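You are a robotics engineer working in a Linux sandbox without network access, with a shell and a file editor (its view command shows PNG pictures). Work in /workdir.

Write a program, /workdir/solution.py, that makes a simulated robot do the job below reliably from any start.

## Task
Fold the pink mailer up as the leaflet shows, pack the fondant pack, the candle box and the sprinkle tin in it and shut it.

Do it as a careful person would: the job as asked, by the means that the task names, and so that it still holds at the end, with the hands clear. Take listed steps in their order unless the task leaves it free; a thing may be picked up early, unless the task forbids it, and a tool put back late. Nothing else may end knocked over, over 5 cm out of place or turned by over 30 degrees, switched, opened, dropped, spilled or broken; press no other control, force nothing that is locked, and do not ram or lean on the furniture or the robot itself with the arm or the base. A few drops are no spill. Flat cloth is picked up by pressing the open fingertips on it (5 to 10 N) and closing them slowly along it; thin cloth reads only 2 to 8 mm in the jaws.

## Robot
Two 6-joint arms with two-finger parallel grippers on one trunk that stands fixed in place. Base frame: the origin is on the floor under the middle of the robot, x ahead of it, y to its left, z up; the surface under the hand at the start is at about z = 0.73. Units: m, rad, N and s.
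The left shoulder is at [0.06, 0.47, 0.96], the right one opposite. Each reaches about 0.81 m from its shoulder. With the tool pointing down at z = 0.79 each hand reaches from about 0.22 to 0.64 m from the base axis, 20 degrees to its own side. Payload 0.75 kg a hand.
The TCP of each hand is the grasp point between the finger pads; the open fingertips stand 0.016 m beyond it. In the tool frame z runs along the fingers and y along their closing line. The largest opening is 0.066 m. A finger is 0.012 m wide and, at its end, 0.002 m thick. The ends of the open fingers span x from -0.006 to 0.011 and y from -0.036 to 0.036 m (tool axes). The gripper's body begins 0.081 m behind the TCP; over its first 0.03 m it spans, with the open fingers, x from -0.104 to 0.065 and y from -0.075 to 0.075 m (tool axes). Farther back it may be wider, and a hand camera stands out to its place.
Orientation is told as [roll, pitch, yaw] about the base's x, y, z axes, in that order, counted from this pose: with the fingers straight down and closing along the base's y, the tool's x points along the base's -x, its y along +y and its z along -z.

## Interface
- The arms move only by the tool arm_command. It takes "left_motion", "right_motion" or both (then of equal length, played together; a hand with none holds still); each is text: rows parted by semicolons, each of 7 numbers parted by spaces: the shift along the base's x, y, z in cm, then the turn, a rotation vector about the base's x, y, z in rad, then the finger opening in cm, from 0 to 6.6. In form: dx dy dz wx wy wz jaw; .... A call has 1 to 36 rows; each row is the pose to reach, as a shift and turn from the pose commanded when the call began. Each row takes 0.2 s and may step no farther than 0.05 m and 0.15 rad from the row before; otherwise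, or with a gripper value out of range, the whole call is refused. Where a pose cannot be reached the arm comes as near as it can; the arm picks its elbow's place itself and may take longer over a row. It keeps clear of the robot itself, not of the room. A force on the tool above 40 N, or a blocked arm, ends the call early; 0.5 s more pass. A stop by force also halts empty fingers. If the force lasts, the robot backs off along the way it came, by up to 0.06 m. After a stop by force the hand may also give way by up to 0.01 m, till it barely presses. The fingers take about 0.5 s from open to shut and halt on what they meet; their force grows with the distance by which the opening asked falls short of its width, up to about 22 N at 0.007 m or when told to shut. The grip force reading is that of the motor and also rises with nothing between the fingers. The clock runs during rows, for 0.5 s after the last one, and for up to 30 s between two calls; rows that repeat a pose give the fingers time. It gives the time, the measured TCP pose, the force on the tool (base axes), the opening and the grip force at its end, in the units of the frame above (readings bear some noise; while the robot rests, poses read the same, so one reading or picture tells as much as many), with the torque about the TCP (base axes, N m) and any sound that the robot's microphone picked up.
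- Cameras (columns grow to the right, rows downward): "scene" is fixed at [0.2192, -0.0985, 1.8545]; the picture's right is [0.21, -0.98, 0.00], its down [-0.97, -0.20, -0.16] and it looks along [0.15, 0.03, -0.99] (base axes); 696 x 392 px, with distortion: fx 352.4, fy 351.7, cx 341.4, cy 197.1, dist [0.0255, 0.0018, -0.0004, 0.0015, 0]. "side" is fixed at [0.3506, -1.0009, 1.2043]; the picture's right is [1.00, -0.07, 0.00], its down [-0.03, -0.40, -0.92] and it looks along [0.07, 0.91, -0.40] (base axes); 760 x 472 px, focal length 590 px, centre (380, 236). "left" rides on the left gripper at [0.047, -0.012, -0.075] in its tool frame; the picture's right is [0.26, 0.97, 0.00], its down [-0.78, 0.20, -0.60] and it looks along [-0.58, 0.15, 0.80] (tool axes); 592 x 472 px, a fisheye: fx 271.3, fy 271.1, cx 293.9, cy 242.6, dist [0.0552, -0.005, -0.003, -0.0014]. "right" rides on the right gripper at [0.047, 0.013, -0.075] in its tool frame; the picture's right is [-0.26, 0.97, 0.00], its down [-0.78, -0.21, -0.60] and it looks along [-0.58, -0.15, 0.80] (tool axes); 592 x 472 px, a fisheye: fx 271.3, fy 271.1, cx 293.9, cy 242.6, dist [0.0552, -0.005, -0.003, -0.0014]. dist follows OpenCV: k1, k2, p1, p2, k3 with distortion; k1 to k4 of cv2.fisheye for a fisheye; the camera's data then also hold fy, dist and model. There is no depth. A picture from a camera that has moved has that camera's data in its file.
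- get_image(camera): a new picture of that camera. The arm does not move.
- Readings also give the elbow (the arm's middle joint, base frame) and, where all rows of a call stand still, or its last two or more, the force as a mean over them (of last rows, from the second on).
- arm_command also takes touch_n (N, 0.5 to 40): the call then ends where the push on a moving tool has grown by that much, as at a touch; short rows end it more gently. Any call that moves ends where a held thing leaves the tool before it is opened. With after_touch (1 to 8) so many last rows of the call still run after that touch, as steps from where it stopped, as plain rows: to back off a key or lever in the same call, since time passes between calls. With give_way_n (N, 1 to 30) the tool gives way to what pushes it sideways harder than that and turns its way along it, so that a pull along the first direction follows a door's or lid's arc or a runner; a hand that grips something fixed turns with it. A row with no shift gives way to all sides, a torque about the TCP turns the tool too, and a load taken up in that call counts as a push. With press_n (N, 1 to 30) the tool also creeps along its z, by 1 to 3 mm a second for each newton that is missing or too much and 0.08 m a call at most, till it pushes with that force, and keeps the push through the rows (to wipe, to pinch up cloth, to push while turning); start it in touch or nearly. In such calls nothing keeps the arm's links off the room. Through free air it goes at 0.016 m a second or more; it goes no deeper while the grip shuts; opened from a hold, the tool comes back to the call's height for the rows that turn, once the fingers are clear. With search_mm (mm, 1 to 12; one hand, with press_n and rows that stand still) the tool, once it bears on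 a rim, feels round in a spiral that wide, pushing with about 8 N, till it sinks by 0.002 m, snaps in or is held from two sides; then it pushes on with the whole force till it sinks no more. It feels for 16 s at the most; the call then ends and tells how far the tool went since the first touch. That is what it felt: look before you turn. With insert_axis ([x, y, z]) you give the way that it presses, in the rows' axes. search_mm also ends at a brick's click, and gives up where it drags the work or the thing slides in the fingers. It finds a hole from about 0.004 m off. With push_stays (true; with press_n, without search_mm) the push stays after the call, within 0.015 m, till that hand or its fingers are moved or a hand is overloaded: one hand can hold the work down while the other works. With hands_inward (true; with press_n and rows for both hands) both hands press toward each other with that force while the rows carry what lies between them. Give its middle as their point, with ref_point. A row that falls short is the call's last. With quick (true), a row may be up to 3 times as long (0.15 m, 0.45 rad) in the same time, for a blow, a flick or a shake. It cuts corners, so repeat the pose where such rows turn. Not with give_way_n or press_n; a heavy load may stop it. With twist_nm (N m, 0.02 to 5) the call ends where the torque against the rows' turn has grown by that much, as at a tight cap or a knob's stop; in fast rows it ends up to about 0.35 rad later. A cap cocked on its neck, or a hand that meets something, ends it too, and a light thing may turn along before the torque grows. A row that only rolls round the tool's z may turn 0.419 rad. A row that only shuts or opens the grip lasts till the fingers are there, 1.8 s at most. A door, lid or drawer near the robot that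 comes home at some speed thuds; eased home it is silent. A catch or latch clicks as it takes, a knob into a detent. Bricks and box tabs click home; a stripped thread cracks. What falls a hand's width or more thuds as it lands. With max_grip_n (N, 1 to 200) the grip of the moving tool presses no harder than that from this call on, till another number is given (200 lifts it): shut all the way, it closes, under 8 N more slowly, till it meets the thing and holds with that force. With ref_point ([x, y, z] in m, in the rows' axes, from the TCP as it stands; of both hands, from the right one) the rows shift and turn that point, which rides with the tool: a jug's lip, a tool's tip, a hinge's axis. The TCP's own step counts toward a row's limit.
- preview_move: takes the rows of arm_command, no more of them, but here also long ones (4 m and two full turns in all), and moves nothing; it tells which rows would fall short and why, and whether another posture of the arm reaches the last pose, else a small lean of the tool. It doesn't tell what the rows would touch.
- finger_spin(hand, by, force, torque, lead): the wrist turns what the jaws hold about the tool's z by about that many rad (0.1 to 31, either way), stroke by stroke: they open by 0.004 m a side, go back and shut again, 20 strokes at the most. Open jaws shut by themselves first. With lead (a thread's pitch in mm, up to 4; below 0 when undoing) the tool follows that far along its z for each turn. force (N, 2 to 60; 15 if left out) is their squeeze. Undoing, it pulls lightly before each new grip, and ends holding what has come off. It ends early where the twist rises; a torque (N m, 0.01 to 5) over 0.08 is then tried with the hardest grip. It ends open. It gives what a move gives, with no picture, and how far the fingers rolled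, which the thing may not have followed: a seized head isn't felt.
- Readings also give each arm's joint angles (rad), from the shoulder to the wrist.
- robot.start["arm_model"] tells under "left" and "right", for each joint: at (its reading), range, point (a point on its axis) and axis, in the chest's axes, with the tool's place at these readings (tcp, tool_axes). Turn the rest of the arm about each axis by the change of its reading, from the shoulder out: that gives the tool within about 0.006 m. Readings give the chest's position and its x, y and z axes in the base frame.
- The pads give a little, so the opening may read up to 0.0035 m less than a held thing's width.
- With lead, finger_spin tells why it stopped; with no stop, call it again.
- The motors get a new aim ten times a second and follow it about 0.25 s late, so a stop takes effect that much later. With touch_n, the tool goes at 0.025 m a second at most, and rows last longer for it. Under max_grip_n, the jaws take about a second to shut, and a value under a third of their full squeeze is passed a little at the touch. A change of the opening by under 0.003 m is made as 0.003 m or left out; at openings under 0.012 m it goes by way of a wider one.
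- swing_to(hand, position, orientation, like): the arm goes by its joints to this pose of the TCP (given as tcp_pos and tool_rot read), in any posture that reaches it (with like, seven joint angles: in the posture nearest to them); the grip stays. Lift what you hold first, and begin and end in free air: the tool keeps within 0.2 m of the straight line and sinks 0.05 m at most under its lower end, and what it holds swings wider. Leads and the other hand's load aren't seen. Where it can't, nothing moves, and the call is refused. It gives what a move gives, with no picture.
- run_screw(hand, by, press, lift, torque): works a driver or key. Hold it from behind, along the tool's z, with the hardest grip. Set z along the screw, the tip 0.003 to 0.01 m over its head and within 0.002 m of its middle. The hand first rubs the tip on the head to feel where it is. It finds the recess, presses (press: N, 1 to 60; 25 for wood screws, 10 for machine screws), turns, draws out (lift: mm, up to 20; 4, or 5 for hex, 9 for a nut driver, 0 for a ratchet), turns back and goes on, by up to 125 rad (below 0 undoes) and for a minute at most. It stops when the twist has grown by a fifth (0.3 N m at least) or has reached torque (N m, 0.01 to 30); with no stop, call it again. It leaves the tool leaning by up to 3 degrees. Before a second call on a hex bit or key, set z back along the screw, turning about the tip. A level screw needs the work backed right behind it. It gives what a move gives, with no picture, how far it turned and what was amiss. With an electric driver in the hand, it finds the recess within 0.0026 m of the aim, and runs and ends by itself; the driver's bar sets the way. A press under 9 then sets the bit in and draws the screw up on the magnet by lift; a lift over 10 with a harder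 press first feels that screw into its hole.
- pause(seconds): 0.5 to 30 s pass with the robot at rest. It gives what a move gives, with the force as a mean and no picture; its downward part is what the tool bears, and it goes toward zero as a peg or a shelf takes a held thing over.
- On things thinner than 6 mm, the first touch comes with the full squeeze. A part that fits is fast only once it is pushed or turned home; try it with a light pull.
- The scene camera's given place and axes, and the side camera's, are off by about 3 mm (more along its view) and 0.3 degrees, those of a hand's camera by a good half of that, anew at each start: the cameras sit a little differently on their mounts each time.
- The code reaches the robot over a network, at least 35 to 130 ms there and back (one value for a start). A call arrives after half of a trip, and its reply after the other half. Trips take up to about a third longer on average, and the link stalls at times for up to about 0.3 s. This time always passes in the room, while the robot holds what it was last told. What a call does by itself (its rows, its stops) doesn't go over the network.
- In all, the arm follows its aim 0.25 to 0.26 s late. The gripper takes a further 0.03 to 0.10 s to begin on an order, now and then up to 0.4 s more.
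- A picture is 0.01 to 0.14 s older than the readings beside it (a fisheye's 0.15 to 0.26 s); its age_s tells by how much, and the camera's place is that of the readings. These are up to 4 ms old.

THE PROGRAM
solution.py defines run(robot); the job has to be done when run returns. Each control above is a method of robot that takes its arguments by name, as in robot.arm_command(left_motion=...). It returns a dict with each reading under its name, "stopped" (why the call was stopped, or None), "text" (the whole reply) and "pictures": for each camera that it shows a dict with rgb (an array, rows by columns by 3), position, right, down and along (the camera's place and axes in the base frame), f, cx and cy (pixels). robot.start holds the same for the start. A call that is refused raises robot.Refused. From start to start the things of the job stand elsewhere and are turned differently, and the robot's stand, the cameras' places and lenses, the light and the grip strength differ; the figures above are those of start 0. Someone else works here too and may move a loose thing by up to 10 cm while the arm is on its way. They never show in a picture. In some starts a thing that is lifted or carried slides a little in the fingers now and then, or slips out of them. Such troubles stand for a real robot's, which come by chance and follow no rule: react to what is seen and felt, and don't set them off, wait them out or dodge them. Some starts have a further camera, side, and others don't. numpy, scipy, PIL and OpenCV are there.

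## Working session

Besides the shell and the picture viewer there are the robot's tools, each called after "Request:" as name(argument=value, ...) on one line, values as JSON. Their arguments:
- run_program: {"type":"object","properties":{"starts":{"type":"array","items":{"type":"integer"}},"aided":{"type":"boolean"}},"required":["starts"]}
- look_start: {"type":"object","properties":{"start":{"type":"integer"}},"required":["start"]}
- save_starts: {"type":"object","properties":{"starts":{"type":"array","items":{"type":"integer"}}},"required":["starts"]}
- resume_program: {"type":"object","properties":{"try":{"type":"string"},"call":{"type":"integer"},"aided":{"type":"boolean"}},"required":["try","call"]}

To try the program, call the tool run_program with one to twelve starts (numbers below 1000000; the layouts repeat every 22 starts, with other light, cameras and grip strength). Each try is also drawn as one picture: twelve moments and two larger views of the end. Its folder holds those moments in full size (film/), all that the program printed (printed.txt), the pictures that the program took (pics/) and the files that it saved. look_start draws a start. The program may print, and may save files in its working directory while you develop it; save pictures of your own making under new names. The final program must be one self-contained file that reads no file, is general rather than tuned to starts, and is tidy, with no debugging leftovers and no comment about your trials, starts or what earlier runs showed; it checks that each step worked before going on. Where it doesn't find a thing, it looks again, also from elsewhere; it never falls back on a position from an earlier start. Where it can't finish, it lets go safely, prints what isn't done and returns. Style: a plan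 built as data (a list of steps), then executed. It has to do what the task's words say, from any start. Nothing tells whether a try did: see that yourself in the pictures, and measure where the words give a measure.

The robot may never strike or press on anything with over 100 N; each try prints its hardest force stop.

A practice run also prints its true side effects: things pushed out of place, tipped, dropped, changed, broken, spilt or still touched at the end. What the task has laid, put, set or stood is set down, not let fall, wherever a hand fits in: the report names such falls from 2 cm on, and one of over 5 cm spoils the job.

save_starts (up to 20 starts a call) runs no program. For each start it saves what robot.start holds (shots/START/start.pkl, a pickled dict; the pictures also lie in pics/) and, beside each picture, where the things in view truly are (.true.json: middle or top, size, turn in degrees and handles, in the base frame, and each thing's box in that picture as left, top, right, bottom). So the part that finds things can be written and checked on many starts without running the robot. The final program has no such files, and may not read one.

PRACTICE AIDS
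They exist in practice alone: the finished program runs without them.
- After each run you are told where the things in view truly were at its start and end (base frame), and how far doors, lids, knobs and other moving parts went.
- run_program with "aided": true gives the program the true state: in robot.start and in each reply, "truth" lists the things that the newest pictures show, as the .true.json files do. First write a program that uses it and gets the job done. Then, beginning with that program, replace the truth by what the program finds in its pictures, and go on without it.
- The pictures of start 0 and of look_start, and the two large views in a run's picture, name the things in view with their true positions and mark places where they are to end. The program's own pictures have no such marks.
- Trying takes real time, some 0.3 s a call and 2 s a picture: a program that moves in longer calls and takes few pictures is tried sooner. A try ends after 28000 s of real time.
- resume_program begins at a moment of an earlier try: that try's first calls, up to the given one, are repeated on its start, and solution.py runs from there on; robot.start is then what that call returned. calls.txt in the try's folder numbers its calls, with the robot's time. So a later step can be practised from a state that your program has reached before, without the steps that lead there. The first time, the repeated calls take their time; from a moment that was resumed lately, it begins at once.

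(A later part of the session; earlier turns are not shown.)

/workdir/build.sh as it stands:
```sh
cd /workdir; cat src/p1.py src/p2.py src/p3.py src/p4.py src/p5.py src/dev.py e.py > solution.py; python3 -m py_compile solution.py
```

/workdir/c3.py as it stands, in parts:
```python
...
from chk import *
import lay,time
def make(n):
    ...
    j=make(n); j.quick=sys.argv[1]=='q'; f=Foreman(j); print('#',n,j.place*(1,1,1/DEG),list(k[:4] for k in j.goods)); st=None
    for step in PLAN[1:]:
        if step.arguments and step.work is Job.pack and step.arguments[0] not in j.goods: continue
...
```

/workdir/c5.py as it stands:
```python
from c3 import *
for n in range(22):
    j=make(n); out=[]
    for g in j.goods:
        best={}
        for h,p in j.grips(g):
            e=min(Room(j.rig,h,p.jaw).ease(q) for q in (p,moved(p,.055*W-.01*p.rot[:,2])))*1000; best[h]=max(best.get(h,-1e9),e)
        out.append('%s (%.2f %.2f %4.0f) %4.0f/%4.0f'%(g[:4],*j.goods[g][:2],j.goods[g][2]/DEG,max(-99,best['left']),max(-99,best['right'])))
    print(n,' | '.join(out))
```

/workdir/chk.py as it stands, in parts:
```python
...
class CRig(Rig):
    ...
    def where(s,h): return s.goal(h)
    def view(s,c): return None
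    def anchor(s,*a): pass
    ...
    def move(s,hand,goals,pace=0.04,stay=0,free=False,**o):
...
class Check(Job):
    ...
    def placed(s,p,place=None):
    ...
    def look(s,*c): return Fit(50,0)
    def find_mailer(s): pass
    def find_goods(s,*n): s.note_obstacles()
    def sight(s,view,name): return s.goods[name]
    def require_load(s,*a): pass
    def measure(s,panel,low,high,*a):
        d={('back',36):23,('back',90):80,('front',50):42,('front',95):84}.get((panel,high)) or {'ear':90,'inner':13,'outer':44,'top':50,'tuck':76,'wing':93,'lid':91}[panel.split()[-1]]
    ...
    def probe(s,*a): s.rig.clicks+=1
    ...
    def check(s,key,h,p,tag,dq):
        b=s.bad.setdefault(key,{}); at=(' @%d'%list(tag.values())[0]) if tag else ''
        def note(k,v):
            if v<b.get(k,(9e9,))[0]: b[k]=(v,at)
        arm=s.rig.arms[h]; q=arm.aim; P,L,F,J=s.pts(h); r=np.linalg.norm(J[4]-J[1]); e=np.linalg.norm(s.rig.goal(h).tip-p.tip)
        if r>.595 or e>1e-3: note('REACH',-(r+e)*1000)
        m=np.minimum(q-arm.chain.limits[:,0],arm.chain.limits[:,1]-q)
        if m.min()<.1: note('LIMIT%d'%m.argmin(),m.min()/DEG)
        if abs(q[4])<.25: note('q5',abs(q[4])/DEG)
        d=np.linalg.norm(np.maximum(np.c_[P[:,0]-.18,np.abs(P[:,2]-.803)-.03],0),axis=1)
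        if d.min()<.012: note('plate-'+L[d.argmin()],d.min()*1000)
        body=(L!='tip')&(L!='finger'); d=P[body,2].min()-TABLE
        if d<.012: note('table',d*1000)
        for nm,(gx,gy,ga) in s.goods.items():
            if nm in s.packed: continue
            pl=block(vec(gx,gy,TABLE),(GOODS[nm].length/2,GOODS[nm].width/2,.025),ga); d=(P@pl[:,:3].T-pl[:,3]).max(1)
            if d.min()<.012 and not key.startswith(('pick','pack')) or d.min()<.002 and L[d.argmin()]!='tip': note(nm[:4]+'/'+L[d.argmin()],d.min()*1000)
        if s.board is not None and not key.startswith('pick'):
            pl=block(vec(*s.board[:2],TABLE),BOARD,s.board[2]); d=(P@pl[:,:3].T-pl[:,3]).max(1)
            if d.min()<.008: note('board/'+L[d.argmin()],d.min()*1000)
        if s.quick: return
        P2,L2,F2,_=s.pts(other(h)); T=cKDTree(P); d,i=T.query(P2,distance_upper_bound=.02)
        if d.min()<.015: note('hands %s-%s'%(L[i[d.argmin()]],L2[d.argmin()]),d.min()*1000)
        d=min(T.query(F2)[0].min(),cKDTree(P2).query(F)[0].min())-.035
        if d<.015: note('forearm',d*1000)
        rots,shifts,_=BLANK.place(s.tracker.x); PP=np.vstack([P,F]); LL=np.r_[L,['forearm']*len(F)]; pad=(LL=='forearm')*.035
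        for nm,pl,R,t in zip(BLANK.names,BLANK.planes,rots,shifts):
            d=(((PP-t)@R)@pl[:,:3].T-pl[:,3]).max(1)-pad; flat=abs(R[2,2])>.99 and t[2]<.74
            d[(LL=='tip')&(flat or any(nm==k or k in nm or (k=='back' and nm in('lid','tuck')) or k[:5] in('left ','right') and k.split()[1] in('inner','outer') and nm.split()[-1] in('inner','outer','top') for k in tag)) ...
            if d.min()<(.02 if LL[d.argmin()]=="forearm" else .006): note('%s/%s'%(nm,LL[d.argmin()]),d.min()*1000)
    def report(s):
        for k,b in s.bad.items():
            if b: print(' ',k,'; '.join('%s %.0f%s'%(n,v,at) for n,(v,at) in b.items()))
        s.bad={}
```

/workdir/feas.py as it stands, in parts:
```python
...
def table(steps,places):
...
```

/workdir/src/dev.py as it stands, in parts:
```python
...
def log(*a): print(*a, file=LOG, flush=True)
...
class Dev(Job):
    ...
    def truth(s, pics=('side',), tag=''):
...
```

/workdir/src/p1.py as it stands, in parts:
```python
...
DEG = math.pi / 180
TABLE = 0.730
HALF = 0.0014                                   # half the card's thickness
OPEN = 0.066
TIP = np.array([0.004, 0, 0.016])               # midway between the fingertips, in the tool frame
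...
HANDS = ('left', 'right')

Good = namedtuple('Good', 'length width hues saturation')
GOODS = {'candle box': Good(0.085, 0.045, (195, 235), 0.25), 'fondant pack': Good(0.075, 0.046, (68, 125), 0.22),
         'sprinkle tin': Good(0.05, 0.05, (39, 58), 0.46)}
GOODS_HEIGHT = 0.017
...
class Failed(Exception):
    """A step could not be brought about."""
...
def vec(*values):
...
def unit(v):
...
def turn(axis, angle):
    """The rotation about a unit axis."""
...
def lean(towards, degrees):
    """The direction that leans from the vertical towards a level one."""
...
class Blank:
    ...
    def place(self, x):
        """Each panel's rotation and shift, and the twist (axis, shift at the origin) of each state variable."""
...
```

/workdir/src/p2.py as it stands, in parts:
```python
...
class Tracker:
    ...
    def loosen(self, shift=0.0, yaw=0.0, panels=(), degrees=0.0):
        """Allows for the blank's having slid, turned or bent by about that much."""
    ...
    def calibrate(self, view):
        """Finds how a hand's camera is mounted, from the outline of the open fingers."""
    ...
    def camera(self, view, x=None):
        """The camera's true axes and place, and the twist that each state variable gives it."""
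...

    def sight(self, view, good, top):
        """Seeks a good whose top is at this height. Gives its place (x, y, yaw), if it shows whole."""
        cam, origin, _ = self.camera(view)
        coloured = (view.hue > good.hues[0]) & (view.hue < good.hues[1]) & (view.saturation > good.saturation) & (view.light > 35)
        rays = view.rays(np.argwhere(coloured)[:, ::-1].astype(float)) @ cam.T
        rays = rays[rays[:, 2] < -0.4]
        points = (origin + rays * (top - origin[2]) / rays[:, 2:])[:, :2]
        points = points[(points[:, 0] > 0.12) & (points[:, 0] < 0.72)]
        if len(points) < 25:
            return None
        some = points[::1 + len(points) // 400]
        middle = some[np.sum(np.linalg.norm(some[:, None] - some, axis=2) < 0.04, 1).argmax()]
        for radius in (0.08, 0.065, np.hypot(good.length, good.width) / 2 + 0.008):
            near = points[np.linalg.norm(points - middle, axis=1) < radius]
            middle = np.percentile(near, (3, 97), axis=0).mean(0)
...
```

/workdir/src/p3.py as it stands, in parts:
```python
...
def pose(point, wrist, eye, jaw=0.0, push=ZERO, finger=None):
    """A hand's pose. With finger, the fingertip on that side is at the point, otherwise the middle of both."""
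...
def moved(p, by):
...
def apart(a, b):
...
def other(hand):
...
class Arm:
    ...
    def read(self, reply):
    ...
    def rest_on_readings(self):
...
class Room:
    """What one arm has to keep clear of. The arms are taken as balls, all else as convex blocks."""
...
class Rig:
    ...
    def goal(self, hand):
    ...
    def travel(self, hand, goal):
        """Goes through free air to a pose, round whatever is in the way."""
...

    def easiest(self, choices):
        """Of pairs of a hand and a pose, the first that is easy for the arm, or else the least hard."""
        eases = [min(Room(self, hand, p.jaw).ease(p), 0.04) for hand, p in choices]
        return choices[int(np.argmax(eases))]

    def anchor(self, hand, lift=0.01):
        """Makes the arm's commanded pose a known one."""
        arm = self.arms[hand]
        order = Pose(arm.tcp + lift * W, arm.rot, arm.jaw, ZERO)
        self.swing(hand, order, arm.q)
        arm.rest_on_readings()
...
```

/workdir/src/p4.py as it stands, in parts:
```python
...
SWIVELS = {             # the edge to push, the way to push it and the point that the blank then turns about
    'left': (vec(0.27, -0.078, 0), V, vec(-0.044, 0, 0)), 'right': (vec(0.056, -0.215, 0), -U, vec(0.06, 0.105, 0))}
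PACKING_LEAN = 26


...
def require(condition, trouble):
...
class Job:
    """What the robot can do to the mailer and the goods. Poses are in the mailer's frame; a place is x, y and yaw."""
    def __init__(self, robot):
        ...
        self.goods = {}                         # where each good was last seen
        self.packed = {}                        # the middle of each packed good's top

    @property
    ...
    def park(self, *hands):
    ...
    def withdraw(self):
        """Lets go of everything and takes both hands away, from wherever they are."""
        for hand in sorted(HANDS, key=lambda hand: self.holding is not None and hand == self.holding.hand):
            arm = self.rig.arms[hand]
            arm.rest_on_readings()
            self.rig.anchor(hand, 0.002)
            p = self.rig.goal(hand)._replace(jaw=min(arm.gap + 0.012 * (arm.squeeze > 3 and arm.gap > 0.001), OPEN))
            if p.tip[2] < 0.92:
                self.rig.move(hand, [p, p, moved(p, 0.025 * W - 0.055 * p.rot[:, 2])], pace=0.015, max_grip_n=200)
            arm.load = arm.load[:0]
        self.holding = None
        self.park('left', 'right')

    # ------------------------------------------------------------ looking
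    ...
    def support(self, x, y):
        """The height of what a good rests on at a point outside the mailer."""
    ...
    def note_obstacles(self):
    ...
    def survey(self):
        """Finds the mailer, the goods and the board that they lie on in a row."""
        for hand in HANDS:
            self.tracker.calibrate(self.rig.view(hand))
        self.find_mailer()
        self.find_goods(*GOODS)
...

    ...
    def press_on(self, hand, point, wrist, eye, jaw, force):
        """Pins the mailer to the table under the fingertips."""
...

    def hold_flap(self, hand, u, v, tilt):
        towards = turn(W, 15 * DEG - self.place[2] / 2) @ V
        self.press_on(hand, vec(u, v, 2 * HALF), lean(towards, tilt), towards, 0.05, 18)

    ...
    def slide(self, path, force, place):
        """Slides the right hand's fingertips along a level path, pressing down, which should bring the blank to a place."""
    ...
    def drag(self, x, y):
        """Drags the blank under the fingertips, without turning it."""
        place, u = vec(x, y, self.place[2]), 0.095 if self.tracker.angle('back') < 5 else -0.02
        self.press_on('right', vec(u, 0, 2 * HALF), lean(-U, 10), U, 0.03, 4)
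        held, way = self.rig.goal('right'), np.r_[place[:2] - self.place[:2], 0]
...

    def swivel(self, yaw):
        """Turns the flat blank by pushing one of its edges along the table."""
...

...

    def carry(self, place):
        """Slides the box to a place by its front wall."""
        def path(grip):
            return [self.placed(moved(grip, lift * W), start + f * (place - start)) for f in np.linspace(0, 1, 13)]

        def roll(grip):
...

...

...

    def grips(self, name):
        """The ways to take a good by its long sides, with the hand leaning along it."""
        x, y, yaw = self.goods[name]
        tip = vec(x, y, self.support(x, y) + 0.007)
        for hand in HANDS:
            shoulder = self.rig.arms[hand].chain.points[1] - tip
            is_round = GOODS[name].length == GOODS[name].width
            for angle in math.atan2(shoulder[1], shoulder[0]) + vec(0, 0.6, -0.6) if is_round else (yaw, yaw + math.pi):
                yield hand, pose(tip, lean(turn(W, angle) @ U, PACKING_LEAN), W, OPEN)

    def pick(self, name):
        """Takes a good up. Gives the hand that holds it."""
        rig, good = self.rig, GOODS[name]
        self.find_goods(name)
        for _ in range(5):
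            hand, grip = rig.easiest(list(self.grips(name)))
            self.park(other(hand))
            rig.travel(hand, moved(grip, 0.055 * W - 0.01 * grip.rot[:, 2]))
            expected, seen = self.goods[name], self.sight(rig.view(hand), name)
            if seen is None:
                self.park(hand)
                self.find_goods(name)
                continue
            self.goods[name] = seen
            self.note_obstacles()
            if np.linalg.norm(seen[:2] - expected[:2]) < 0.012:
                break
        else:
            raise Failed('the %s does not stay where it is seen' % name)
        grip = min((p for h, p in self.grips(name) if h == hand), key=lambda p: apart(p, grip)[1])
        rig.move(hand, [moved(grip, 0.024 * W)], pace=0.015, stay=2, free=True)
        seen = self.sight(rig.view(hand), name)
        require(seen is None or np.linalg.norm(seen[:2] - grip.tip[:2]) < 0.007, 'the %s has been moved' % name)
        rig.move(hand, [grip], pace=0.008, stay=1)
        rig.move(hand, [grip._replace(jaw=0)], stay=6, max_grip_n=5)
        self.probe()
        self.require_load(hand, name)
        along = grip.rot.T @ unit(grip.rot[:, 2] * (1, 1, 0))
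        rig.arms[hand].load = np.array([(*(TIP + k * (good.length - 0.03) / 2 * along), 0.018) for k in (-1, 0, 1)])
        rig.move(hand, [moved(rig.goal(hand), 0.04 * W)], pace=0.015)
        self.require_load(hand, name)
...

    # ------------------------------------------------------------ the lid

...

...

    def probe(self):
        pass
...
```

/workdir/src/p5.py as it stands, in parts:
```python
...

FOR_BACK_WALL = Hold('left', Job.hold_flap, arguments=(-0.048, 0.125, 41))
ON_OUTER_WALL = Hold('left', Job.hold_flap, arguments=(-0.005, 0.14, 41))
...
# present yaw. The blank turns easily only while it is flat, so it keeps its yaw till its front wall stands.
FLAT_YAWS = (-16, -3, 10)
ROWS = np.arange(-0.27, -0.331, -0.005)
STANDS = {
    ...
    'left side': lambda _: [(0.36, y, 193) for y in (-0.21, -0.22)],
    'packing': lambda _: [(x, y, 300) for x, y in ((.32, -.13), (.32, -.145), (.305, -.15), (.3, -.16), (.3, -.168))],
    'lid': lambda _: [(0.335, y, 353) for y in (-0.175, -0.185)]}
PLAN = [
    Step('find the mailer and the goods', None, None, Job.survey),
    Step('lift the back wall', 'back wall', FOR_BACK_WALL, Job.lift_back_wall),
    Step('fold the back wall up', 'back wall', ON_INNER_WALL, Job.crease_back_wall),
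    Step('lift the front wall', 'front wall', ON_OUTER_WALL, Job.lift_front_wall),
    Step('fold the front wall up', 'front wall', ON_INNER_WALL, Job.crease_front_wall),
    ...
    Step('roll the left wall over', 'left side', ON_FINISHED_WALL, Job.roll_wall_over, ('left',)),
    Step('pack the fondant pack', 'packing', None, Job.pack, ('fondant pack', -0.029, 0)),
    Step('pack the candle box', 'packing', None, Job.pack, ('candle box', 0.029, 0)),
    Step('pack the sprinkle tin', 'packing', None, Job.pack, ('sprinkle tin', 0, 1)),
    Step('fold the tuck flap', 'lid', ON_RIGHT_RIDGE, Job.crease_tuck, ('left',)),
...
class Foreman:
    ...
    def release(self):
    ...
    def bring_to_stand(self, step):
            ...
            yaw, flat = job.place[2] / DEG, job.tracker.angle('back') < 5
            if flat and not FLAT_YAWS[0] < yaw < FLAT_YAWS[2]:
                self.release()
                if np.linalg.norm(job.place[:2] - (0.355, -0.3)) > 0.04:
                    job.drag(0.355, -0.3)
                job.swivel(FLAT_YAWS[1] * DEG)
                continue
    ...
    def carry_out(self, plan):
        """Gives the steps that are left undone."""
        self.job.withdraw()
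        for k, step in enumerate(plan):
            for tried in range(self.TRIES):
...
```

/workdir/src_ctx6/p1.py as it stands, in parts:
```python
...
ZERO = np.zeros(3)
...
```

```bash
cd /workdir && python3 - <<'EOF'
s=open('src/p1.py').read()
s=s.replace("""Good = namedtuple('Good', 'length width hues saturation')
GOODS = {'candle box': Good(0.085, 0.045, (195, 235), 0.25), 'fondant pack': Good(0.075, 0.046, (68, 125), 0.22),
         'sprinkle tin': Good(0.05, 0.05, (39, 58), 0.46)}""","""Good = namedtuple('Good', 'length width hues saturation lean')      # lean: of the hand that carries it
GOODS = {'candle box': Good(0.085, 0.045, (195, 235), 0.25, 25), 'fondant pack': Good(0.075, 0.046, (68, 125), 0.22, 26),
         'sprinkle tin': Good(0.05, 0.05, (39, 58), 0.46, 32)}""")
open('src/p1.py','w').write(s)

s=open('src/p2.py').read()
old=s[s.index("    def sight(self, view, good, top):"):s.index("        some = points[::1")]
new='''    def patch(self, view, good, top):
        """The points on the table, taken at this height, that show in a good's colour."""
        cam, origin, _ = self.camera(view)
        coloured = (view.hue > good.hues[0]) & (view.hue < good.hues[1]) & (view.saturation > good.saturation) & (view.light > 35)
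        rays = view.rays(np.argwhere(coloured)[:, ::-1].astype(float)) @ cam.T
        rays = rays[rays[:, 2] < -0.4]
        points = (origin + rays * (top - origin[2]) / rays[:, 2:])[:, :2]
        return points[(points[:, 0] > 0.12) & (points[:, 0] < 0.72)]

    def sight(self, view, good, top):
        """Seeks a good whose top is at this height. Gives its place (x, y, yaw), if it shows whole."""
        origin, points = self.camera(view)[1], self.patch(view, good, top)
        if len(points) < 25:
            return None
'''
s=s.replace(old,new)
open('src/p2.py','w').write(s)

s=open('src/p3.py').read()
old=s[s.index("    def easiest(self"):s.index("    def anchor(self")]
new='''    def easiest(self, choices):
        """Of choices of a hand and its poses, the first that is easy for the arm, or else the least hard."""
        def ease(choice):
            hand, *poses = choice
            return min(0.02, *(Room(self, hand, p.jaw).ease(p) for p in poses))

        return max(choices, key=ease)

'''
s=s.replace(old,new)
open('src/p3.py','w').write(s)

s=open('src/p4.py').read()
s=s.replace("PACKING_LEAN = 26\n","")
s=s.replace("""        self.packed = {}                        # the middle of each packed good's top
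""","""        self.packed = {}                        # from where to where each packed good lies along v, and its top
        self.carried = None                     # the hand, the good in it and the pose that it was taken in
""")
s=s.replace('''        """Lets go of everything and takes both hands away, from wherever they are."""
        for hand in sorted(HANDS, key=lambda hand: self.holding is not None and hand == self.holding.hand):
            arm = self.rig.arms[hand]
            arm.rest_on_readings()
            self.rig.anchor(hand, 0.002)
            p = self.rig.goal(hand)._replace(jaw=min(arm.gap + 0.012 * (arm.squeeze > 3 and arm.gap > 0.001), OPEN))
            if p.tip[2] < 0.92:
                self.rig.move(hand, [p, p, moved(p, 0.025 * W - 0.055 * p.rot[:, 2])], pace=0.015, max_grip_n=200)
            arm.load = arm.load[:0]
        self.holding = None
''','''        """Lets go of everything and takes both hands away, from wherever they are."""
        for hand in sorted(HANDS, key=lambda hand: self.holding is not None and hand == self.holding.hand):
            arm = self.rig.arms[hand]
            arm.rest_on_readings()
            self.rig.anchor(hand, 0.002)
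            if self.carried and hand == self.carried[0]:
                self.put_back()
            p = self.rig.goal(hand)._replace(jaw=min(arm.gap + 0.012 * (arm.squeeze > 3 and arm.gap > 0.001), OPEN))
            if p.tip[2] < 0.92:
                self.rig.move(hand, [p, p, moved(p, 0.025 * W - 0.055 * p.rot[:, 2])], pace=0.015, max_grip_n=200)
        self.holding = None
''')
s=s.replace('''        for hand in HANDS:
            self.tracker.calibrate(self.rig.view(hand))
        self.find_mailer()''','''        self.withdraw()
        for hand in HANDS:
            self.tracker.calibrate(self.rig.view(hand))
        self.find_mailer()''')
s=s.replace('''            return [self.placed(moved(grip, lift * W), start + f * (place - start)) for f in np.linspace(0, 1, 13)]
''','''            shares = [(f * f if place[1] > start[1] else f * (2 - f), f) for f in np.linspace(0, 1, 13)]
            return [self.placed(moved(grip, lift * W), start + (g, g, f) * (place - start)) for g, f in shares]
''').replace('''"""Slides the box to a place by its front wall."""''','''"""Slides the box to a place by its front wall. It turns mostly where it is farthest from the goods."""''')
old=s[s.index("    def grips(self, name):"):s.index("    # ------------------------------------------------------------ the lid")]
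new='''    def grips(self, name):
        """The ways to take a good by its long sides, with the hand leaning along it: the hand, its grip and the pose above."""
        good, (x, y, yaw) = GOODS[name], self.goods[name]
        tip = vec(x, y, self.support(x, y) + 0.0025)
        for hand in HANDS:
            shoulder = self.rig.arms[hand].chain.points[1] - tip
            angles = yaw + vec(0, 180, 8, -8, 188, 172) * DEG
            if good.length == good.width:
                angles = math.atan2(shoulder[1], shoulder[0]) + vec(35, -35, 15, -15, 80, -80) * DEG
            for angle in angles:
                grip = pose(tip, lean(turn(W, angle) @ U, good.lean), W, OPEN)
                yield hand, grip, moved(grip, 0.06 * W - 0.01 * grip.rot[:, 2])

    def pick(self, name):
        """Takes a good up, following it if it is moved on the way."""
        rig = self.rig
        for _ in range(5):
            hand, grip, above = rig.easiest(self.grips(name))
            self.park(other(hand))
            rig.travel(hand, above)
            expected, seen = self.goods[name], self.sight(rig.view(hand), name)
            if seen is None:
                self.park(hand)
                self.find_goods(name)
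                continue
            self.goods[name] = seen
            self.note_obstacles()
            if np.linalg.norm(seen[:2] - expected[:2]) < 0.015:
                break
        else:
            raise Failed('the %s does not stay where it is seen' % name)
        grip = min((p for h, p, _ in self.grips(name) if h == hand), key=lambda p: apart(p, grip)[1])
        rig.move(hand, [moved(grip, 0.028 * W)], pace=0.015, stay=2, free=True)
        seen = self.sight(rig.view(hand), name)
        require(seen is None or np.linalg.norm(seen[:2] - grip.tip[:2]) < 0.007, 'the %s has been moved' % name)
        rig.move(hand, [grip, grip._replace(push=-3 * W)], pace=0.008, stay=2)
        rise = rig.where(hand).tip[2] - grip.tip[2]
        require(rise < 0.011, 'a finger came down on the %s' % name)
        grip = moved(grip, (rise + 0.003) * W)
        rig.move(hand, [grip], stay=1)
        rig.move(hand, [grip._replace(jaw=0)], stay=6, max_grip_n=4.5)
        self.probe(hand)
        along = grip.rot.T @ unit(grip.rot[:, 2] * (1, 1, 0))
        rig.arms[hand].load = np.array([(*(TIP + k * (GOODS[name].length - 0.03) / 2 * along), 0.018) for k in (-1, 0, 1)])
        self.carried = hand, name, grip._replace(jaw=0)
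        rig.move(hand, [moved(rig.goal(hand), 0.04 * W)], pace=0.015)
        require(self.has_load(), 'the %s is not in the hand' % name)

    def has_load(self):
        hand, name, _ = self.carried
        return abs(self.rig.arms[hand].gap - GOODS[name].width) < 0.008

    def set_down(self, down):
        """Lowers the carried good from above till it rests, lets go and rises again."""
        hand, name, _ = self.carried
        above, free = self.rig.goal(hand), down._replace(jaw=GOODS[name].width + 0.006)
        self.rig.move(hand, [moved(down, 0.045 * W), moved(down, 0.012 * W)], pace=0.015, stay=1, free=True)
        self.rig.move(hand, [down._replace(push=-1.5 * W)], pace=0.004, stay=2)
        self.probe(hand)
        self.rig.move(hand, [free], stay=3, max_grip_n=200)
        self.carried, self.rig.arms[hand].load = None, np.zeros((0, 4))
        self.rig.move(hand, [moved(free, 0.03 * W), above._replace(jaw=OPEN)], pace=0.015, stay=2)

    def put_back(self):
        """Returns the carried good to where it was taken, unless it has been lost."""
        hand, _, grip = self.carried
        if self.has_load():
            self.rig.move(hand, [moved(self.rig.goal(hand), 0.03 * W)], pace=0.015)
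            self.rig.travel(hand, moved(grip, 0.06 * W))
            self.set_down(grip)
        else:
            self.rig.move(hand, [self.rig.goal(hand)._replace(jaw=0.03)], stay=1, max_grip_n=200)
            self.carried, self.rig.arms[hand].load = None, np.zeros((0, 4))

    def free_spot(self, good):
        """The v and w where a good can rest in the box: on the floor clear of the lid's wings, or else on the others."""
        reach = good.width / 2 + 0.011
        for v in (-0.031, 0.031, -0.039, 0.039, -0.047, 0.047):
            if all(v + reach < low or v - reach > high for low, high, _ in self.packed.values()):
                return v, 2 * HALF
        lows, highs, tops = zip(*self.packed.values())
        return (min(lows) + max(highs)) / 2, max(tops)

    def shows_in_box(self, name, camera, rest):
        """Whether a good shows in the box, resting at that height. If so, it is noted as packed."""
        top = rest + GOODS_HEIGHT
        points = (self.tracker.patch(self.rig.view(camera), GOODS[name], TABLE + top) - self.place[:2]) @ turn(W, self.place[2])[:2, :2]
        inside = points[np.all(abs(points) < (0.059, 0.087), 1)]
        if len(inside) > max(40, 0.7 * np.sum(np.linalg.norm(points, axis=1) < 0.15)):
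            self.packed[name] = *np.percentile(inside[:, 1], (1, 99)), top
            self.note_obstacles()
        return name in self.packed

    def pack(self, name):
        good = GOODS[name]
        v, rest = self.free_spot(good)
        if self.shows_in_box(name, 'scene', rest):
            return
        self.find_goods(name)
        self.pick(name)
        hand = self.carried[0]
        down = pose(vec(min(0.018, 0.0485 - good.length / 2), v, rest + 0.0055), lean(-U, good.lean), W)
        self.travel(hand, moved(down, (0.1 - down.tip[2]) * W - 0.012 * U))
        require(self.has_load(), 'the %s slipped out of the hand' % name)
        self.look(hand)
        self.set_down(self.placed(down))
        self.tracker.loosen(0.002, 1)
        self.look(hand)
        require(self.shows_in_box(name, hand, rest), 'the %s does not show in the box' % name)

'''
s=s.replace(old,new)
s=s.replace("    def probe(self):","    def probe(self, *_):")
open('src/p4.py','w').write(s)

s=open('src/p5.py').read()
s=s.replace("""[(x, y, 300) for x, y in ((.32, -.13), (.32, -.145), (.305, -.15), (.3, -.16), (.3, -.168))]""","""[(x, y, 280) for x, y in ((0.335, -0.11), (0.33, -0.122), (0.325, -0.135), (0.315, -0.145))]""")
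s=s.replace("('fondant pack', -0.029, 0)","('fondant pack',)").replace("('candle box', 0.029, 0)","('candle box',)").replace("('sprinkle tin', 0, 1)","('sprinkle tin',)")
s=s.replace("        self.job.withdraw()\n        for k, step","        for k, step")
open('src/p5.py','w').write(s)

s=open('chk.py').read()
s=s.replace("    def require_load(s,*a): pass\n","""    def has_load(s): return True
    def shows_in_box(s,name,camera,rest):
        if camera!='scene': v=s.free_spot(GOODS[name])[0]; s.packed[name]=v-.023,v+.023,rest+.017; s.note_obstacles()
        return name in s.packed
    def carry(s,place):
        s.quick,q=True,s.quick; Job.carry(s,place); s.quick=q
""").replace("key.startswith(('pick','pack'))","key.startswith(('pick','pack','set_down'))")
s=s.replace("""            if b: print(' ',k,""","""            if b: print('  ',k,""")
open('chk.py','w').write(s)
EOF
sed -i 's/for h,p in j.grips(g):/for h,p,_ in j.grips(g):/' c5.py; python3 c5.py | awk '{print}' | grep -E -- '-99/ -99| [0-9]/' ; time python3 c3.py q 4 21 16 13
```

```text
# 4 [ 0.37 -0.27  1.  ] ['cand', 'fond', 'spri']
 > back wall [ 348. -270.    1.] gap 110
   press_on:184 l q5 14
   release:84 l q5 14
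 > front wall [ 401. -270.    1.] gap 103
 > right ears [ 400. -270.   10.] gap 104
 > right wall [ 400. -270.   35.] gap 125
 > left side [ 360. -210.  193.] gap 173
   crease_ear:394 r table 8 @152
   crease_ear:397 r table 8 @152
 > packing [ 335. -110.  280.] gap 123
 > lid [ 335. -175.  353.] gap 149
# 21 [ 0.3  -0.29  0.  ] ['cand', 'fond', 'spri']
 > back wall [ 350. -270.    0.] gap 56
   press_on:184 l q5 14
   release:84 l q5 14
 > front wall [ 400. -270.    0.] gap 29
 > right ears [ 400. -270.   10.] gap 47
 > right wall [ 400. -270.   35.] gap 100
 > left side [ 360. -210.  193.] gap 125
   crease_ear:394 r table 8 @152
   crease_ear:397 r table 8 @152
 > packing [ 335. -110.  280.] gap 55
 > lid [ 335. -175.  353.] gap 76
# 16 [ 0.35 -0.34 -6.  ] ['cand', 'fond', 'spri']
 > back wall [ 330. -325.   -6.] gap 23
   press_on:184 l LIMIT1 4
   release:84 l LIMIT1 4
 > front wall [ 386. -290.   -6.] gap 3
   press_on:183 r plate-d405 4
   press_on:184 r plate-d405 2
   slide:223 r plate-d405 2
   press_on:183 l LIMIT1 5
   press_on:184 l LIMIT1 3
   release:84 l LIMIT1 3
   press_on:184 l spri/eye 10
 > right ears [ 376. -315.   22.] gap 16
   release:84 l spri/eye 10
   press_on:184 l LIMIT1 5
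   crease_ear:392 r LIMIT1 6
 > right wall [ 385. -270.   34.] gap 29
   release:84 l LIMIT1 5
   press_on:183 l plate-rail 6
   press_on:184 l plate-rail 6
   release:84 l plate-rail 3
 > left side [ 360. -210.  193.] gap 54
   crease_ear:394 r table 8 @152
   crease_ear:397 r table 8 @152
 > packing [ 315. -145.  280.] gap 24
   set_down:556 l LIMIT1 3
   set_down:557 l LIMIT1 2
   set_down:559 l LIMIT1 2
   set_down:561 l LIMIT1 4
 > lid [ 335. -185.  353.] gap 32
   crease_wing:644 l LIMIT1 4 @0
# 13 [ 0.35 -0.3  11.  ] ['cand', 'fond', 'spri']
 > back wall [ 325. -270.   -3.] gap 29
   press_on:183 l q5 14; plate-rail 7
   press_on:184 l q5 13; plate-rail 7
   release:84 l q5 13; plate-rail 6
 > front wall [ 389. -295.   -3.] gap 1
   press_on:183 r plate-d405 0
   press_on:184 r plate-d405 0
   slide:223 r plate-d405 0
   press_on:183 l LIMIT1 5
   press_on:184 l LIMIT1 3
   release:84 l LIMIT1 3
 > right ears [ 400. -270.   10.] gap 23
 > right wall [ 400. -270.   35.] gap 57
 > left side [ 360. -210.  193.] gap 70
   crease_ear:394 r table 8 @152
   crease_ear:397 r table 8 @152
 > packing [ 335. -110.  280.] gap 29
 > lid [ 335. -175.  353.] gap 55
real	0m57.282s
user	0m56.793s
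sys	0m0.044s
```

```bash
cd /workdir && python3 - <<'EOF'
s=open('src/p4.py').read()
s=s.replace("""0.095 if self.tracker.angle('back') < 5 else -0.02
        self.press_on('right', vec(u, 0, 2 * HALF), lean(-U, 10), U, 0.03, 4)""","""0.095 if self.tracker.angle('back') < 5 else -0.008
        self.press_on('right', vec(u, 0, 2 * HALF), lean(-U, 7), U, 0.03, 4)""")
open('src/p4.py','w').write(s)
EOF
python3 c3.py q 0 1 2 3 5 6 7 8 9 10 > o_q1.txt & python3 c3.py q 11 12 13 14 15 17 18 19 20 > o_q2.txt; wait; cat o_q1.txt o_q2.txt | grep -v -E 'q5 1[0-9]$|table 8|LIMIT1 [3-9]$|gap ([3-9][0-9]|[0-9]{3})$'
```

```text
# 0 [ 0.3  -0.28 -5.  ] ['cand', 'fond', 'spri']
# 1 [  0.34  -0.22 -28.  ] ['cand', 'fond', 'spri']
# 2 [  0.28  -0.09 -14.  ] ['cand', 'fond', 'spri']
   raise_edge:299 r LIMIT5 5
   raise_edge:302 r LIMIT5 5
   raise_edge:304 r LIMIT5 5
   raise_edge:306 r LIMIT5 5
# 3 [ 0.36 -0.3   7.  ] ['cand', 'fond', 'spri']
 > back wall [ 338. -270.    7.] gap 26
   press_on:183 l q5 13; plate-rail 0
   press_on:184 l q5 12; plate-rail 0
   release:84 l q5 12; plate-rail 0
 > front wall [ 407. -275.    7.] gap 25
   press_on:184 l fond/eye 11
   release:84 l fond/eye 11
# 5 [  0.37  -0.19 -15.  ] ['cand', 'fond', 'spri']
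   raise_edge:299 r LIMIT5 5
   raise_edge:302 r LIMIT5 4
   raise_edge:304 r LIMIT5 4
   raise_edge:306 r LIMIT5 5
   raise_edge:307 r LIMIT5 5 @0
   raise_edge:308 r LIMIT5 5 @0
   raise_edge:309 r LIMIT5 6 @5
   raise_edge:310 r LIMIT5 5 @68
   raise_edge:312 r LIMIT5 5 @64
# 6 [ 0.34 -0.31  1.  ] ['cand', 'fond', 'spri']
 > front wall [ 393. -295.    1.] gap 21
# 7 [  0.31  -0.35 -56.  ] ['cand', 'fond', 'spri']
 > back wall [ 325. -280.   -3.] gap 25
   slide:223 r LIMIT1 1
   slide:225 r LIMIT1 1; REACH -600
   slide:227 r REACH -597
   press_on:183 l plate-rail 7
   press_on:184 l q5 14; plate-rail 7
   release:84 l q5 14; plate-rail 6
 > front wall [ 397. -285.   -3.] gap 26
# 8 [  0.37  -0.27 -16.  ] ['cand', 'fond', 'spri']
   slide:223 r LIMIT1 2
   slide:225 r LIMIT1 2; REACH -599
   slide:227 r REACH -596
# 9 [  0.44  -0.27 -29.  ] ['cand', 'fond', 'spri']
 > front wall [ 397. -270.   -3.] gap 25
# 10 [ 0.29 -0.28  2.  ] ['cand', 'fond', 'spri']
# 11 [  0.4   -0.26 -42.  ] ['cand', 'fond', 'spri']
# 12 [ 0.37 -0.31 15.  ] ['cand', 'fond', 'spri']
# 13 [ 0.35 -0.3  11.  ] ['cand', 'fond', 'spri']
 > back wall [ 325. -270.   -3.] gap 29
   press_on:183 l q5 14; plate-rail 7
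   press_on:184 l q5 13; plate-rail 7
   release:84 l q5 13; plate-rail 6
 > front wall [ 389. -295.   -3.] gap 1
 > right ears [ 400. -270.   10.] gap 23
 > packing [ 335. -110.  280.] gap 29
# 14 [ 0.28 -0.28  6.  ] ['cand', 'fond', 'spri']
   press_on:183 l q5 13; plate-rail 0
   press_on:184 l q5 12; plate-rail 0
   release:84 l q5 12; plate-rail 0
 > front wall [ 406. -270.    6.] gap 26
 > right ears [ 400. -270.   10.] gap 26
# 15 [  0.42  -0.21 -20.  ] ['cand', 'fond', 'spri']
# 17 [  0.36  -0.19 -14.  ] ['cand', 'fond', 'spri']
   raise_edge:299 r LIMIT5 5
   raise_edge:302 r LIMIT5 5
   raise_edge:304 r LIMIT5 5
   raise_edge:306 r LIMIT5 5
# 18 [ 0.31 -0.14 31.  ] ['cand', 'fond', 'spri']
   slide:223 r LIMIT5 -6
   slide:225 r LIMIT5 -6
   slide:227 r LIMIT5 0
# 19 [  0.33  -0.33 -10.  ] ['cand', 'fond', 'spri']
 > front wall [ 382. -285.  -10.] gap 20
# 20 [ 0.27 -0.29 17.  ] ['cand', 'fond', 'spri']
```

```bash
cd /workdir && python3 - <<'EOF'
s=open('src/p4.py').read()
s=s.replace("""        place, u = vec(x, y, self.place[2]), 0.095 if self.tracker.angle('back') < 5 else -0.008
        self.press_on('right', vec(u, 0, 2 * HALF), lean(-U, 7), U, 0.03, 4)""","""        place, (u, eye) = vec(x, y, self.place[2]), (0.095, -U) if self.tracker.angle('back') < 5 else (-0.008, U)
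        self.press_on('right', vec(u, 0, 2 * HALF), lean(-U, 7), eye, 0.03, 4)""")
old=s[s.index("    def swivel(self, yaw):"):s.index("    def carry(self, place):")]
new='''    def swivel(self, place):
        """Turns the flat blank to a place by pushing one of its edges along the table."""
        def swung(point, angle):
            return pivot + turn(W, angle) @ (point - pivot)

        edge, way, pivot = SWIVELS['left' if place[2] > self.place[2] else 'right']
        start = place[:2] + ((turn(W, place[2]) - turn(W, self.place[2])) @ pivot)[:2]
        if np.linalg.norm(self.place[:2] - start) > 0.025:
            self.drag(*start)
        by, eye = place[2] - self.place[2], turn(W, -self.place[2]) @ -U
        self.press_on('right', edge - 0.016 * way, W, eye, 0, 2)
        path = [self.placed(pose(swung(edge - 0.004 * way, angle), W, eye, 0, -2 * W)) for angle in np.linspace(0, by, 9)]
        self.slide(path, 2, vec(*self.placed(pose(swung(ZERO, by), W, eye)).tip[:2], place[2]))

'''
s=s.replace(old,new)
s=s.replace("""    def hold_flap(self, hand, u, v, tilt):
        towards = turn(W, 15 * DEG - self.place[2] / 2) @ V""","""    def hold_flap(self, hand, u, v, tilt, azimuth=15):
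        towards = turn(W, azimuth * DEG - self.place[2] / 2) @ V""")
open('src/p4.py','w').write(s)
s=open('src/p5.py').read()
s=s.replace("arguments=(-0.048, 0.125, 41))","arguments=(-0.048, 0.125, 41, 5))")
s=s.replace("FLAT_YAWS = (-16, -3, 10)\n","FLAT_YAWS = (-12, 9)\nSWIVELLED = vec(0.33, -0.29, -2 * DEG)\n")
s=s.replace("""FLAT_YAWS[2]:
                self.release()
                if np.linalg.norm(job.place[:2] - (0.355, -0.3)) > 0.04:
                    job.drag(0.355, -0.3)
                job.swivel(FLAT_YAWS[1] * DEG)""","""FLAT_YAWS[1]:
                self.release()
                job.swivel(SWIVELLED)""")
open('src/p5.py','w').write(s)
s=open('c3.py').read()
s=s.replace("for step in PLAN[1:]:","for step in PLAN[1:int(os.environ.get('N',99))]:").replace("import lay,time","import lay,time,os")
open('c3.py','w').write(s)
EOF
export N=5; python3 c3.py q 0 1 2 3 4 5 6 7 8 9 10 > o_q1.txt & python3 c3.py q 11 12 13 14 15 16 17 18 19 20 21 > o_q2.txt; wait; cat o_q1.txt o_q2.txt | grep -v -E 'q5 1[0-9]$|table 8|LIMIT1 [3-9]$|gap ([3-9][0-9]|[0-9]{3})$' | cut -c1-90 | tr '\n' '|' | sed 's/|#/\n#/g; s/  */ /g'
```

```text
# 0 [ 0.3 -0.28 -5. ] ['cand', 'fond', 'spri']
# 1 [ 0.34 -0.22 -28. ] ['cand', 'fond', 'spri']
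# 2 [ 0.28 -0.09 -14. ] ['cand', 'fond', 'spri']
# 3 [ 0.36 -0.3 7. ] ['cand', 'fond', 'spri']| > back wall [ 338. -270. 7.] gap 26| press_on:183 l plate-rail 6| press_on:184 l plate-rail 6| release:85 l plate-rail 5| > front wall [ 407. -275. 7.] gap 25| press_on:184 l fond/eye 11
# 4 [ 0.37 -0.27 1. ] ['cand', 'fond', 'spri']
# 5 [ 0.37 -0.19 -15. ] ['cand', 'fond', 'spri']
# 6 [ 0.34 -0.31 1. ] ['cand', 'fond', 'spri']| > front wall [ 393. -295. 1.] gap 21
# 7 [ 0.31 -0.35 -56. ] ['cand', 'fond', 'spri']| > back wall [ 353. -285. -2.] gap 28| > front wall [ 398. -285. -2.] gap 26
# 8 [ 0.37 -0.27 -16. ] ['cand', 'fond', 'spri']
# 9 [ 0.44 -0.27 -29. ] ['cand', 'fond', 'spri']| > front wall [ 390. -270. -2.] gap 26
# 10 [ 0.29 -0.28 2. ] ['cand', 'fond', 'spri']
# 11 [ 0.4 -0.26 -42. ] ['cand', 'fond', 'spri']
# 12 [ 0.37 -0.31 15. ] ['cand', 'fond', 'spri']
# 13 [ 0.35 -0.3 11. ] ['cand', 'fond', 'spri']| > front wall [ 390. -295. -2.] gap 3
# 14 [ 0.28 -0.28 6. ] ['cand', 'fond', 'spri']| press_on:183 l plate-rail 10| press_on:184 l plate-rail 10| release:85 l plate-rail 10| > front wall [ 406. -270. 6.] gap 26
# 15 [ 0.42 -0.21 -20. ] ['cand', 'fond', 'spri']
# 16 [ 0.35 -0.34 -6. ] ['cand', 'fond', 'spri']| > back wall [ 330. -325. -6.] gap 23| > front wall [ 386. -290. -6.] gap 3| press_on:184 l spri/eye 10
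# 17 [ 0.36 -0.19 -14. ] ['cand', 'fond', 'spri']
# 18 [ 0.31 -0.14 31. ] ['cand', 'fond', 'spri']
# 19 [ 0.33 -0.33 -10. ] ['cand', 'fond', 'spri']| > front wall [ 382. -285. -10.] gap 20
# 20 [ 0.27 -0.29 17. ] ['cand', 'fond', 'spri']
# 21 [ 0.3 -0.29 0. ] ['cand', 'fond', 'spri']| > front wall [ 400. -270. 0.] gap 29|
```

```bash
cd /workdir && cat > e.py <<'EOF'
STATE = None
def script(j):
    j.boss.most = 5
    log('undone', [s.name for s in j.boss.carry_out(PLAN)]); j.withdraw(); j.truth(('side', 'scene'))
EOF
sh build.sh
```

```text
(no output)
```

Request:
run_program(starts=[0,1], aided=true)

```text
start 0: the program ran to its end; ended at 811 s after 415 calls; force stops 0; side effects: kit box back is still touched; kit box lid is still touched; picture: runs/050_start0/film.png
truly, at the start (base frame, m): pink mailer middle [0.299, -0.285, 0.731], turned -95.0 degrees; fondant pack middle [0.292, 0.153, 0.746], turned 178.0 degrees; pink mailer inside top [0.303, -0.286, 0.733], turned -95.0 degrees; candle box middle [0.297, 0.063, 0.746], turned -173.0 degrees; sprinkle tin middle [0.287, 0.243, 0.746], turned -177.0 degrees; pink mailer back wall middle [0.395, -0.293, 0.731], turned to -0.0 degrees (shut 90.0, open 0.0); pink mailer left inner wall middle [0.317, -0.077, 0.731], turned to 0.0 degrees (shut 90.0, open 0.0); goods board middle [0.292, 0.153, 0.734], turned -177.0 degrees; pink mailer right back ear middle [0.383, -0.409, 0.731], turned to 0.0 degrees (shut 90.0, open 0.0); pink mailer lid middle [0.488, -0.301, 0.731], turned to -0.0 degrees (shut 90.0, open 0.0); pink mailer left wall top middle [0.314, -0.116, 0.731], turned to 0.0 degrees (shut 90.0, open 0.0); pink mailer right lid wing middle [0.479, -0.41, 0.731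], turned to 0.0 degrees (shut 90.0, open 0.0); pink mailer right outer wall middle [0.288, -0.415, 0.731], turned to -0.0 degrees (shut 90.0, open 0.0); pink mailer left back ear middle [0.403, -0.177, 0.731], turned to 0.0 degrees (shut 90.0, open 0.0); pink mailer left outer wall middle [0.31, -0.156, 0.731], turned to -0.0 degrees (shut 90.0, open 0.0); pink mailer right wall top middle [0.285, -0.455, 0.731], turned to 0.0 degrees (shut 90.0, open 0.0)
truly, at the end (base frame, m): pink mailer middle [0.404, -0.269, 0.731], turned -55.0 degrees; fondant pack middle [0.292, 0.153, 0.746], turned 178.0 degrees; pink mailer inside top [0.407, -0.267, 0.733], turned -55.0 degrees; candle box middle [0.297, 0.063, 0.746], turned -173.0 degrees; sprinkle tin middle [0.287, 0.243, 0.746], turned -177.0 degrees; pink mailer left back ear middle [0.384, -0.14, 0.767], turned to 0.9 degrees (shut 90.0, open 0.0); pink mailer left lid wing middle [0.387, -0.147, 0.862], turned to 1.3 degrees (shut 90.0, open 0.0); pink mailer right lid wing middle [0.514, -0.325, 0.862], turned to 0.0 degrees (shut 90.0, open 0.0); pink mailer right front ear middle [0.426, -0.363, 0.769], turned to 91.0 degrees (shut 90.0, open 0.0); pink mailer back wall middle [0.452, -0.235, 0.768], turned to 90.1 degrees (shut 90.0, open 0.0); pink mailer left outer wall middle [0.329, -0.163, 0.732], turned to 0.0 degrees (shut 90.0, open 0.0); pink mailer right back ear middle [0.482, -0.323, 0.767], turned to 91.5 degrees (shut 90.0, open 0.0); pink mailer lid middle [0.451, -0.236, 0.862], turned to 1.4 degrees (shut 90.0, open 0.0); pink mailer right wall top middle [0.495, -0.398, 0.772], turned to -0.8 degrees (shut 90.0, open 0.0); pink mailer right outer wall middle [0.476, -0.371, 0.751], turned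 to 32.3 degrees (shut 90.0, open 0.0); pink mailer right inner wall middle [0.512, -0.421, 0.799], turned to 13.5 degrees (shut 90.0, open 0.0)
truly, parts that move: pink mailer back wall turns from 90 (shut) to 0 (open) degrees: -0 at the start, -0 to 137.5 on the way, 90.1 at the end; pink mailer left inner wall turns from 90 (shut) to 0 (open) degrees: 0 at the start, 0 to 0.4 on the way, -0 at the end; pink mailer right back ear turns from 90 (shut) to 0 (open) degrees: 0 at the start, -1.1 to 154.7 on the way, 91.5 at the end; pink mailer lid turns from 90 (shut) to 0 (open) degrees: -0 at the start, -2.2 to 8.3 on the way, 1.4 at the end; pink mailer left wall top turns from 90 (shut) to 0 (open) degrees: 0 at the start, -0.3 to 0.5 on the way, 0.3 at the end; pink mailer right lid wing turns from 90 (shut) to 0 (open) degrees: 0 at the start, 0 to 0 on the way, 0 at the end; pink mailer right outer wall turns from 90 (shut) to 0 (open) degrees: -0 at the start, -0 to 80.4 on the way, 32.3 at the end; pink mailer left back ear turns from 90 (shut) to 0 (open) degrees: 0 at the start, -3.5 to 16.4 on the way, 0.9 at the end
lift the back wall: the back wall slipped off the finger
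lift the front wall: the front wall slipped off the finger
raise the right wall: the right inner wall slipped off the finger
bend the top of the right wall: the top of the right wall is not bent
bend the top of the right wall: the top of the right wall is not bent

start 1: the program ran to its end; ended at 857 s after 445 calls; force stops 0; side effects: kit box left back ear is still touched; picture: runs/050_start1/film.png
truly, at the start (base frame, m): pink mailer middle [0.335, -0.217, 0.731], turned -118.0 degrees; fondant pack middle [0.411, 0.199, 0.746], turned 54.0 degrees; pink mailer inside top [0.339, -0.219, 0.733], turned -118.0 degrees; candle box middle [0.333, 0.244, 0.746], turned 63.0 degrees; sprinkle tin middle [0.488, 0.153, 0.746], turned 59.0 degrees; pink mailer left front ear middle [0.306, -0.07, 0.731], turned to -0.0 degrees (shut 90.0, open 0.0); pink mailer left outer wall middle [0.395, -0.102, 0.731], turned to -0.0 degrees (shut 90.0, open 0.0); goods board middle [0.411, 0.199, 0.734], turned 59.0 degrees; pink mailer front wall middle [0.251, -0.173, 0.731], turned to 0.0 degrees (shut 90.0, open 0.0); pink mailer left wall top middle [0.414, -0.066, 0.731], turned to 0.0 degrees (shut 90.0, open 0.0); pink mailer left inner wall middle [0.432, -0.032, 0.731], turned to 0.0 degrees (shut 90.0, open 0.0); pink mailer left back ear middle [0.472, -0.157, 0.731], turned to 0.0 degrees (shut 90.0, open 0.0); pink mailer back wall middle [0.42, -0.261, 0.731], turned to -0.0 degrees (shut 90.0, open 0.0); pink mailer right front ear middle [0.198, -0.276, 0.731], turned to -0.0 degrees (shut 90.0, open 0.0); pink mailer right outer wall middle [0.275, -0.332, 0.731], turned to -0.0 degrees (shut 90.0, open 0.0); pink mailer right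 back ear middle [0.364, -0.364, 0.731], turned to 0.0 degrees (shut 90.0, open 0.0)
truly, at the end (base frame, m): pink mailer middle [0.396, -0.285, 0.732], turned -57.0 degrees; fondant pack middle [0.411, 0.199, 0.746], turned 54.0 degrees; pink mailer inside top [0.4, -0.283, 0.733], turned -57.0 degrees; candle box middle [0.333, 0.244, 0.746], turned 63.0 degrees; sprinkle tin middle [0.488, 0.153, 0.746], turned 59.0 degrees; pink mailer left back ear middle [0.383, -0.155, 0.767], turned to 1.9 degrees (shut 90.0, open 0.0); pink mailer left lid wing middle [0.391, -0.158, 0.862], turned to 0.9 degrees (shut 90.0, open 0.0); pink mailer right lid wing middle [0.51, -0.341, 0.862], turned to 0.1 degrees (shut 90.0, open 0.0); pink mailer right front ear middle [0.413, -0.379, 0.77], turned to 94.2 degrees (shut 90.0, open 0.0); pink mailer left outer wall middle [0.326, -0.176, 0.732], turned to 0.3 degrees (shut 90.0, open 0.0); pink mailer right back ear middle [0.477, -0.345, 0.768], turned to 80.3 degrees (shut 90.0, open 0.0); pink mailer lid middle [0.451, -0.25, 0.862], turned to 0.4 degrees (shut 90.0, open 0.0); pink mailer back wall middle [0.447, -0.252, 0.768], turned to 87.4 degrees (shut 90.0, open 0.0); pink mailer left wall top middle [0.304, -0.143, 0.732], turned to 0.4 degrees (shut 90.0, open 0.0); pink mailer right outer wall middle [0.464, -0.39, 0.75], turned to 31.2 degrees (shut 90.0, open 0.0); pink mailer right wall top middle [0.483, -0.418, 0.771], turned to -0.4 degrees (shut 90.0, open 0.0)
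truly, parts that move: pink mailer left front ear turns from 90 (shut) to 0 (open) degrees: -0 at the start, -7.6 to -0 on the way, -0.9 at the end; pink mailer left outer wall turns from 90 (shut) to 0 (open) degrees: -0 at the start, -3.7 to 0.4 on the way, 0.3 at the end; pink mailer front wall turns from 90 (shut) to 0 (open) degrees: 0 at the start, 0 to 140.1 on the way, 82.7 at the end; pink mailer left wall top turns from 90 (shut) to 0 (open) degrees: 0 at the start, -0.3 to 2 on the way, 0.4 at the end; pink mailer left inner wall turns from 90 (shut) to 0 (open) degrees: 0 at the start, 0 to 0.7 on the way, 0.1 at the end; pink mailer left back ear turns from 90 (shut) to 0 (open) degrees: 0 at the start, -2.7 to 22.7 on the way, 1.9 at the end; pink mailer back wall turns from 90 (shut) to 0 (open) degrees: -0 at the start, -0 to 136.8 on the way, 87.4 at the end; pink mailer right front ear turns from 90 (shut) to 0 (open) degrees: -0 at the start, -7.6 to 159.2 on the way, 94.2 at the end
lift the back wall: the back wall slipped off the finger
lift the front wall: the front wall slipped off the finger
roll the right wall over: the tabs of the right wall did not click home
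roll the right wall over: the tabs of the right wall did not click home
roll the right wall over: the tabs of the right wall did not click home
```

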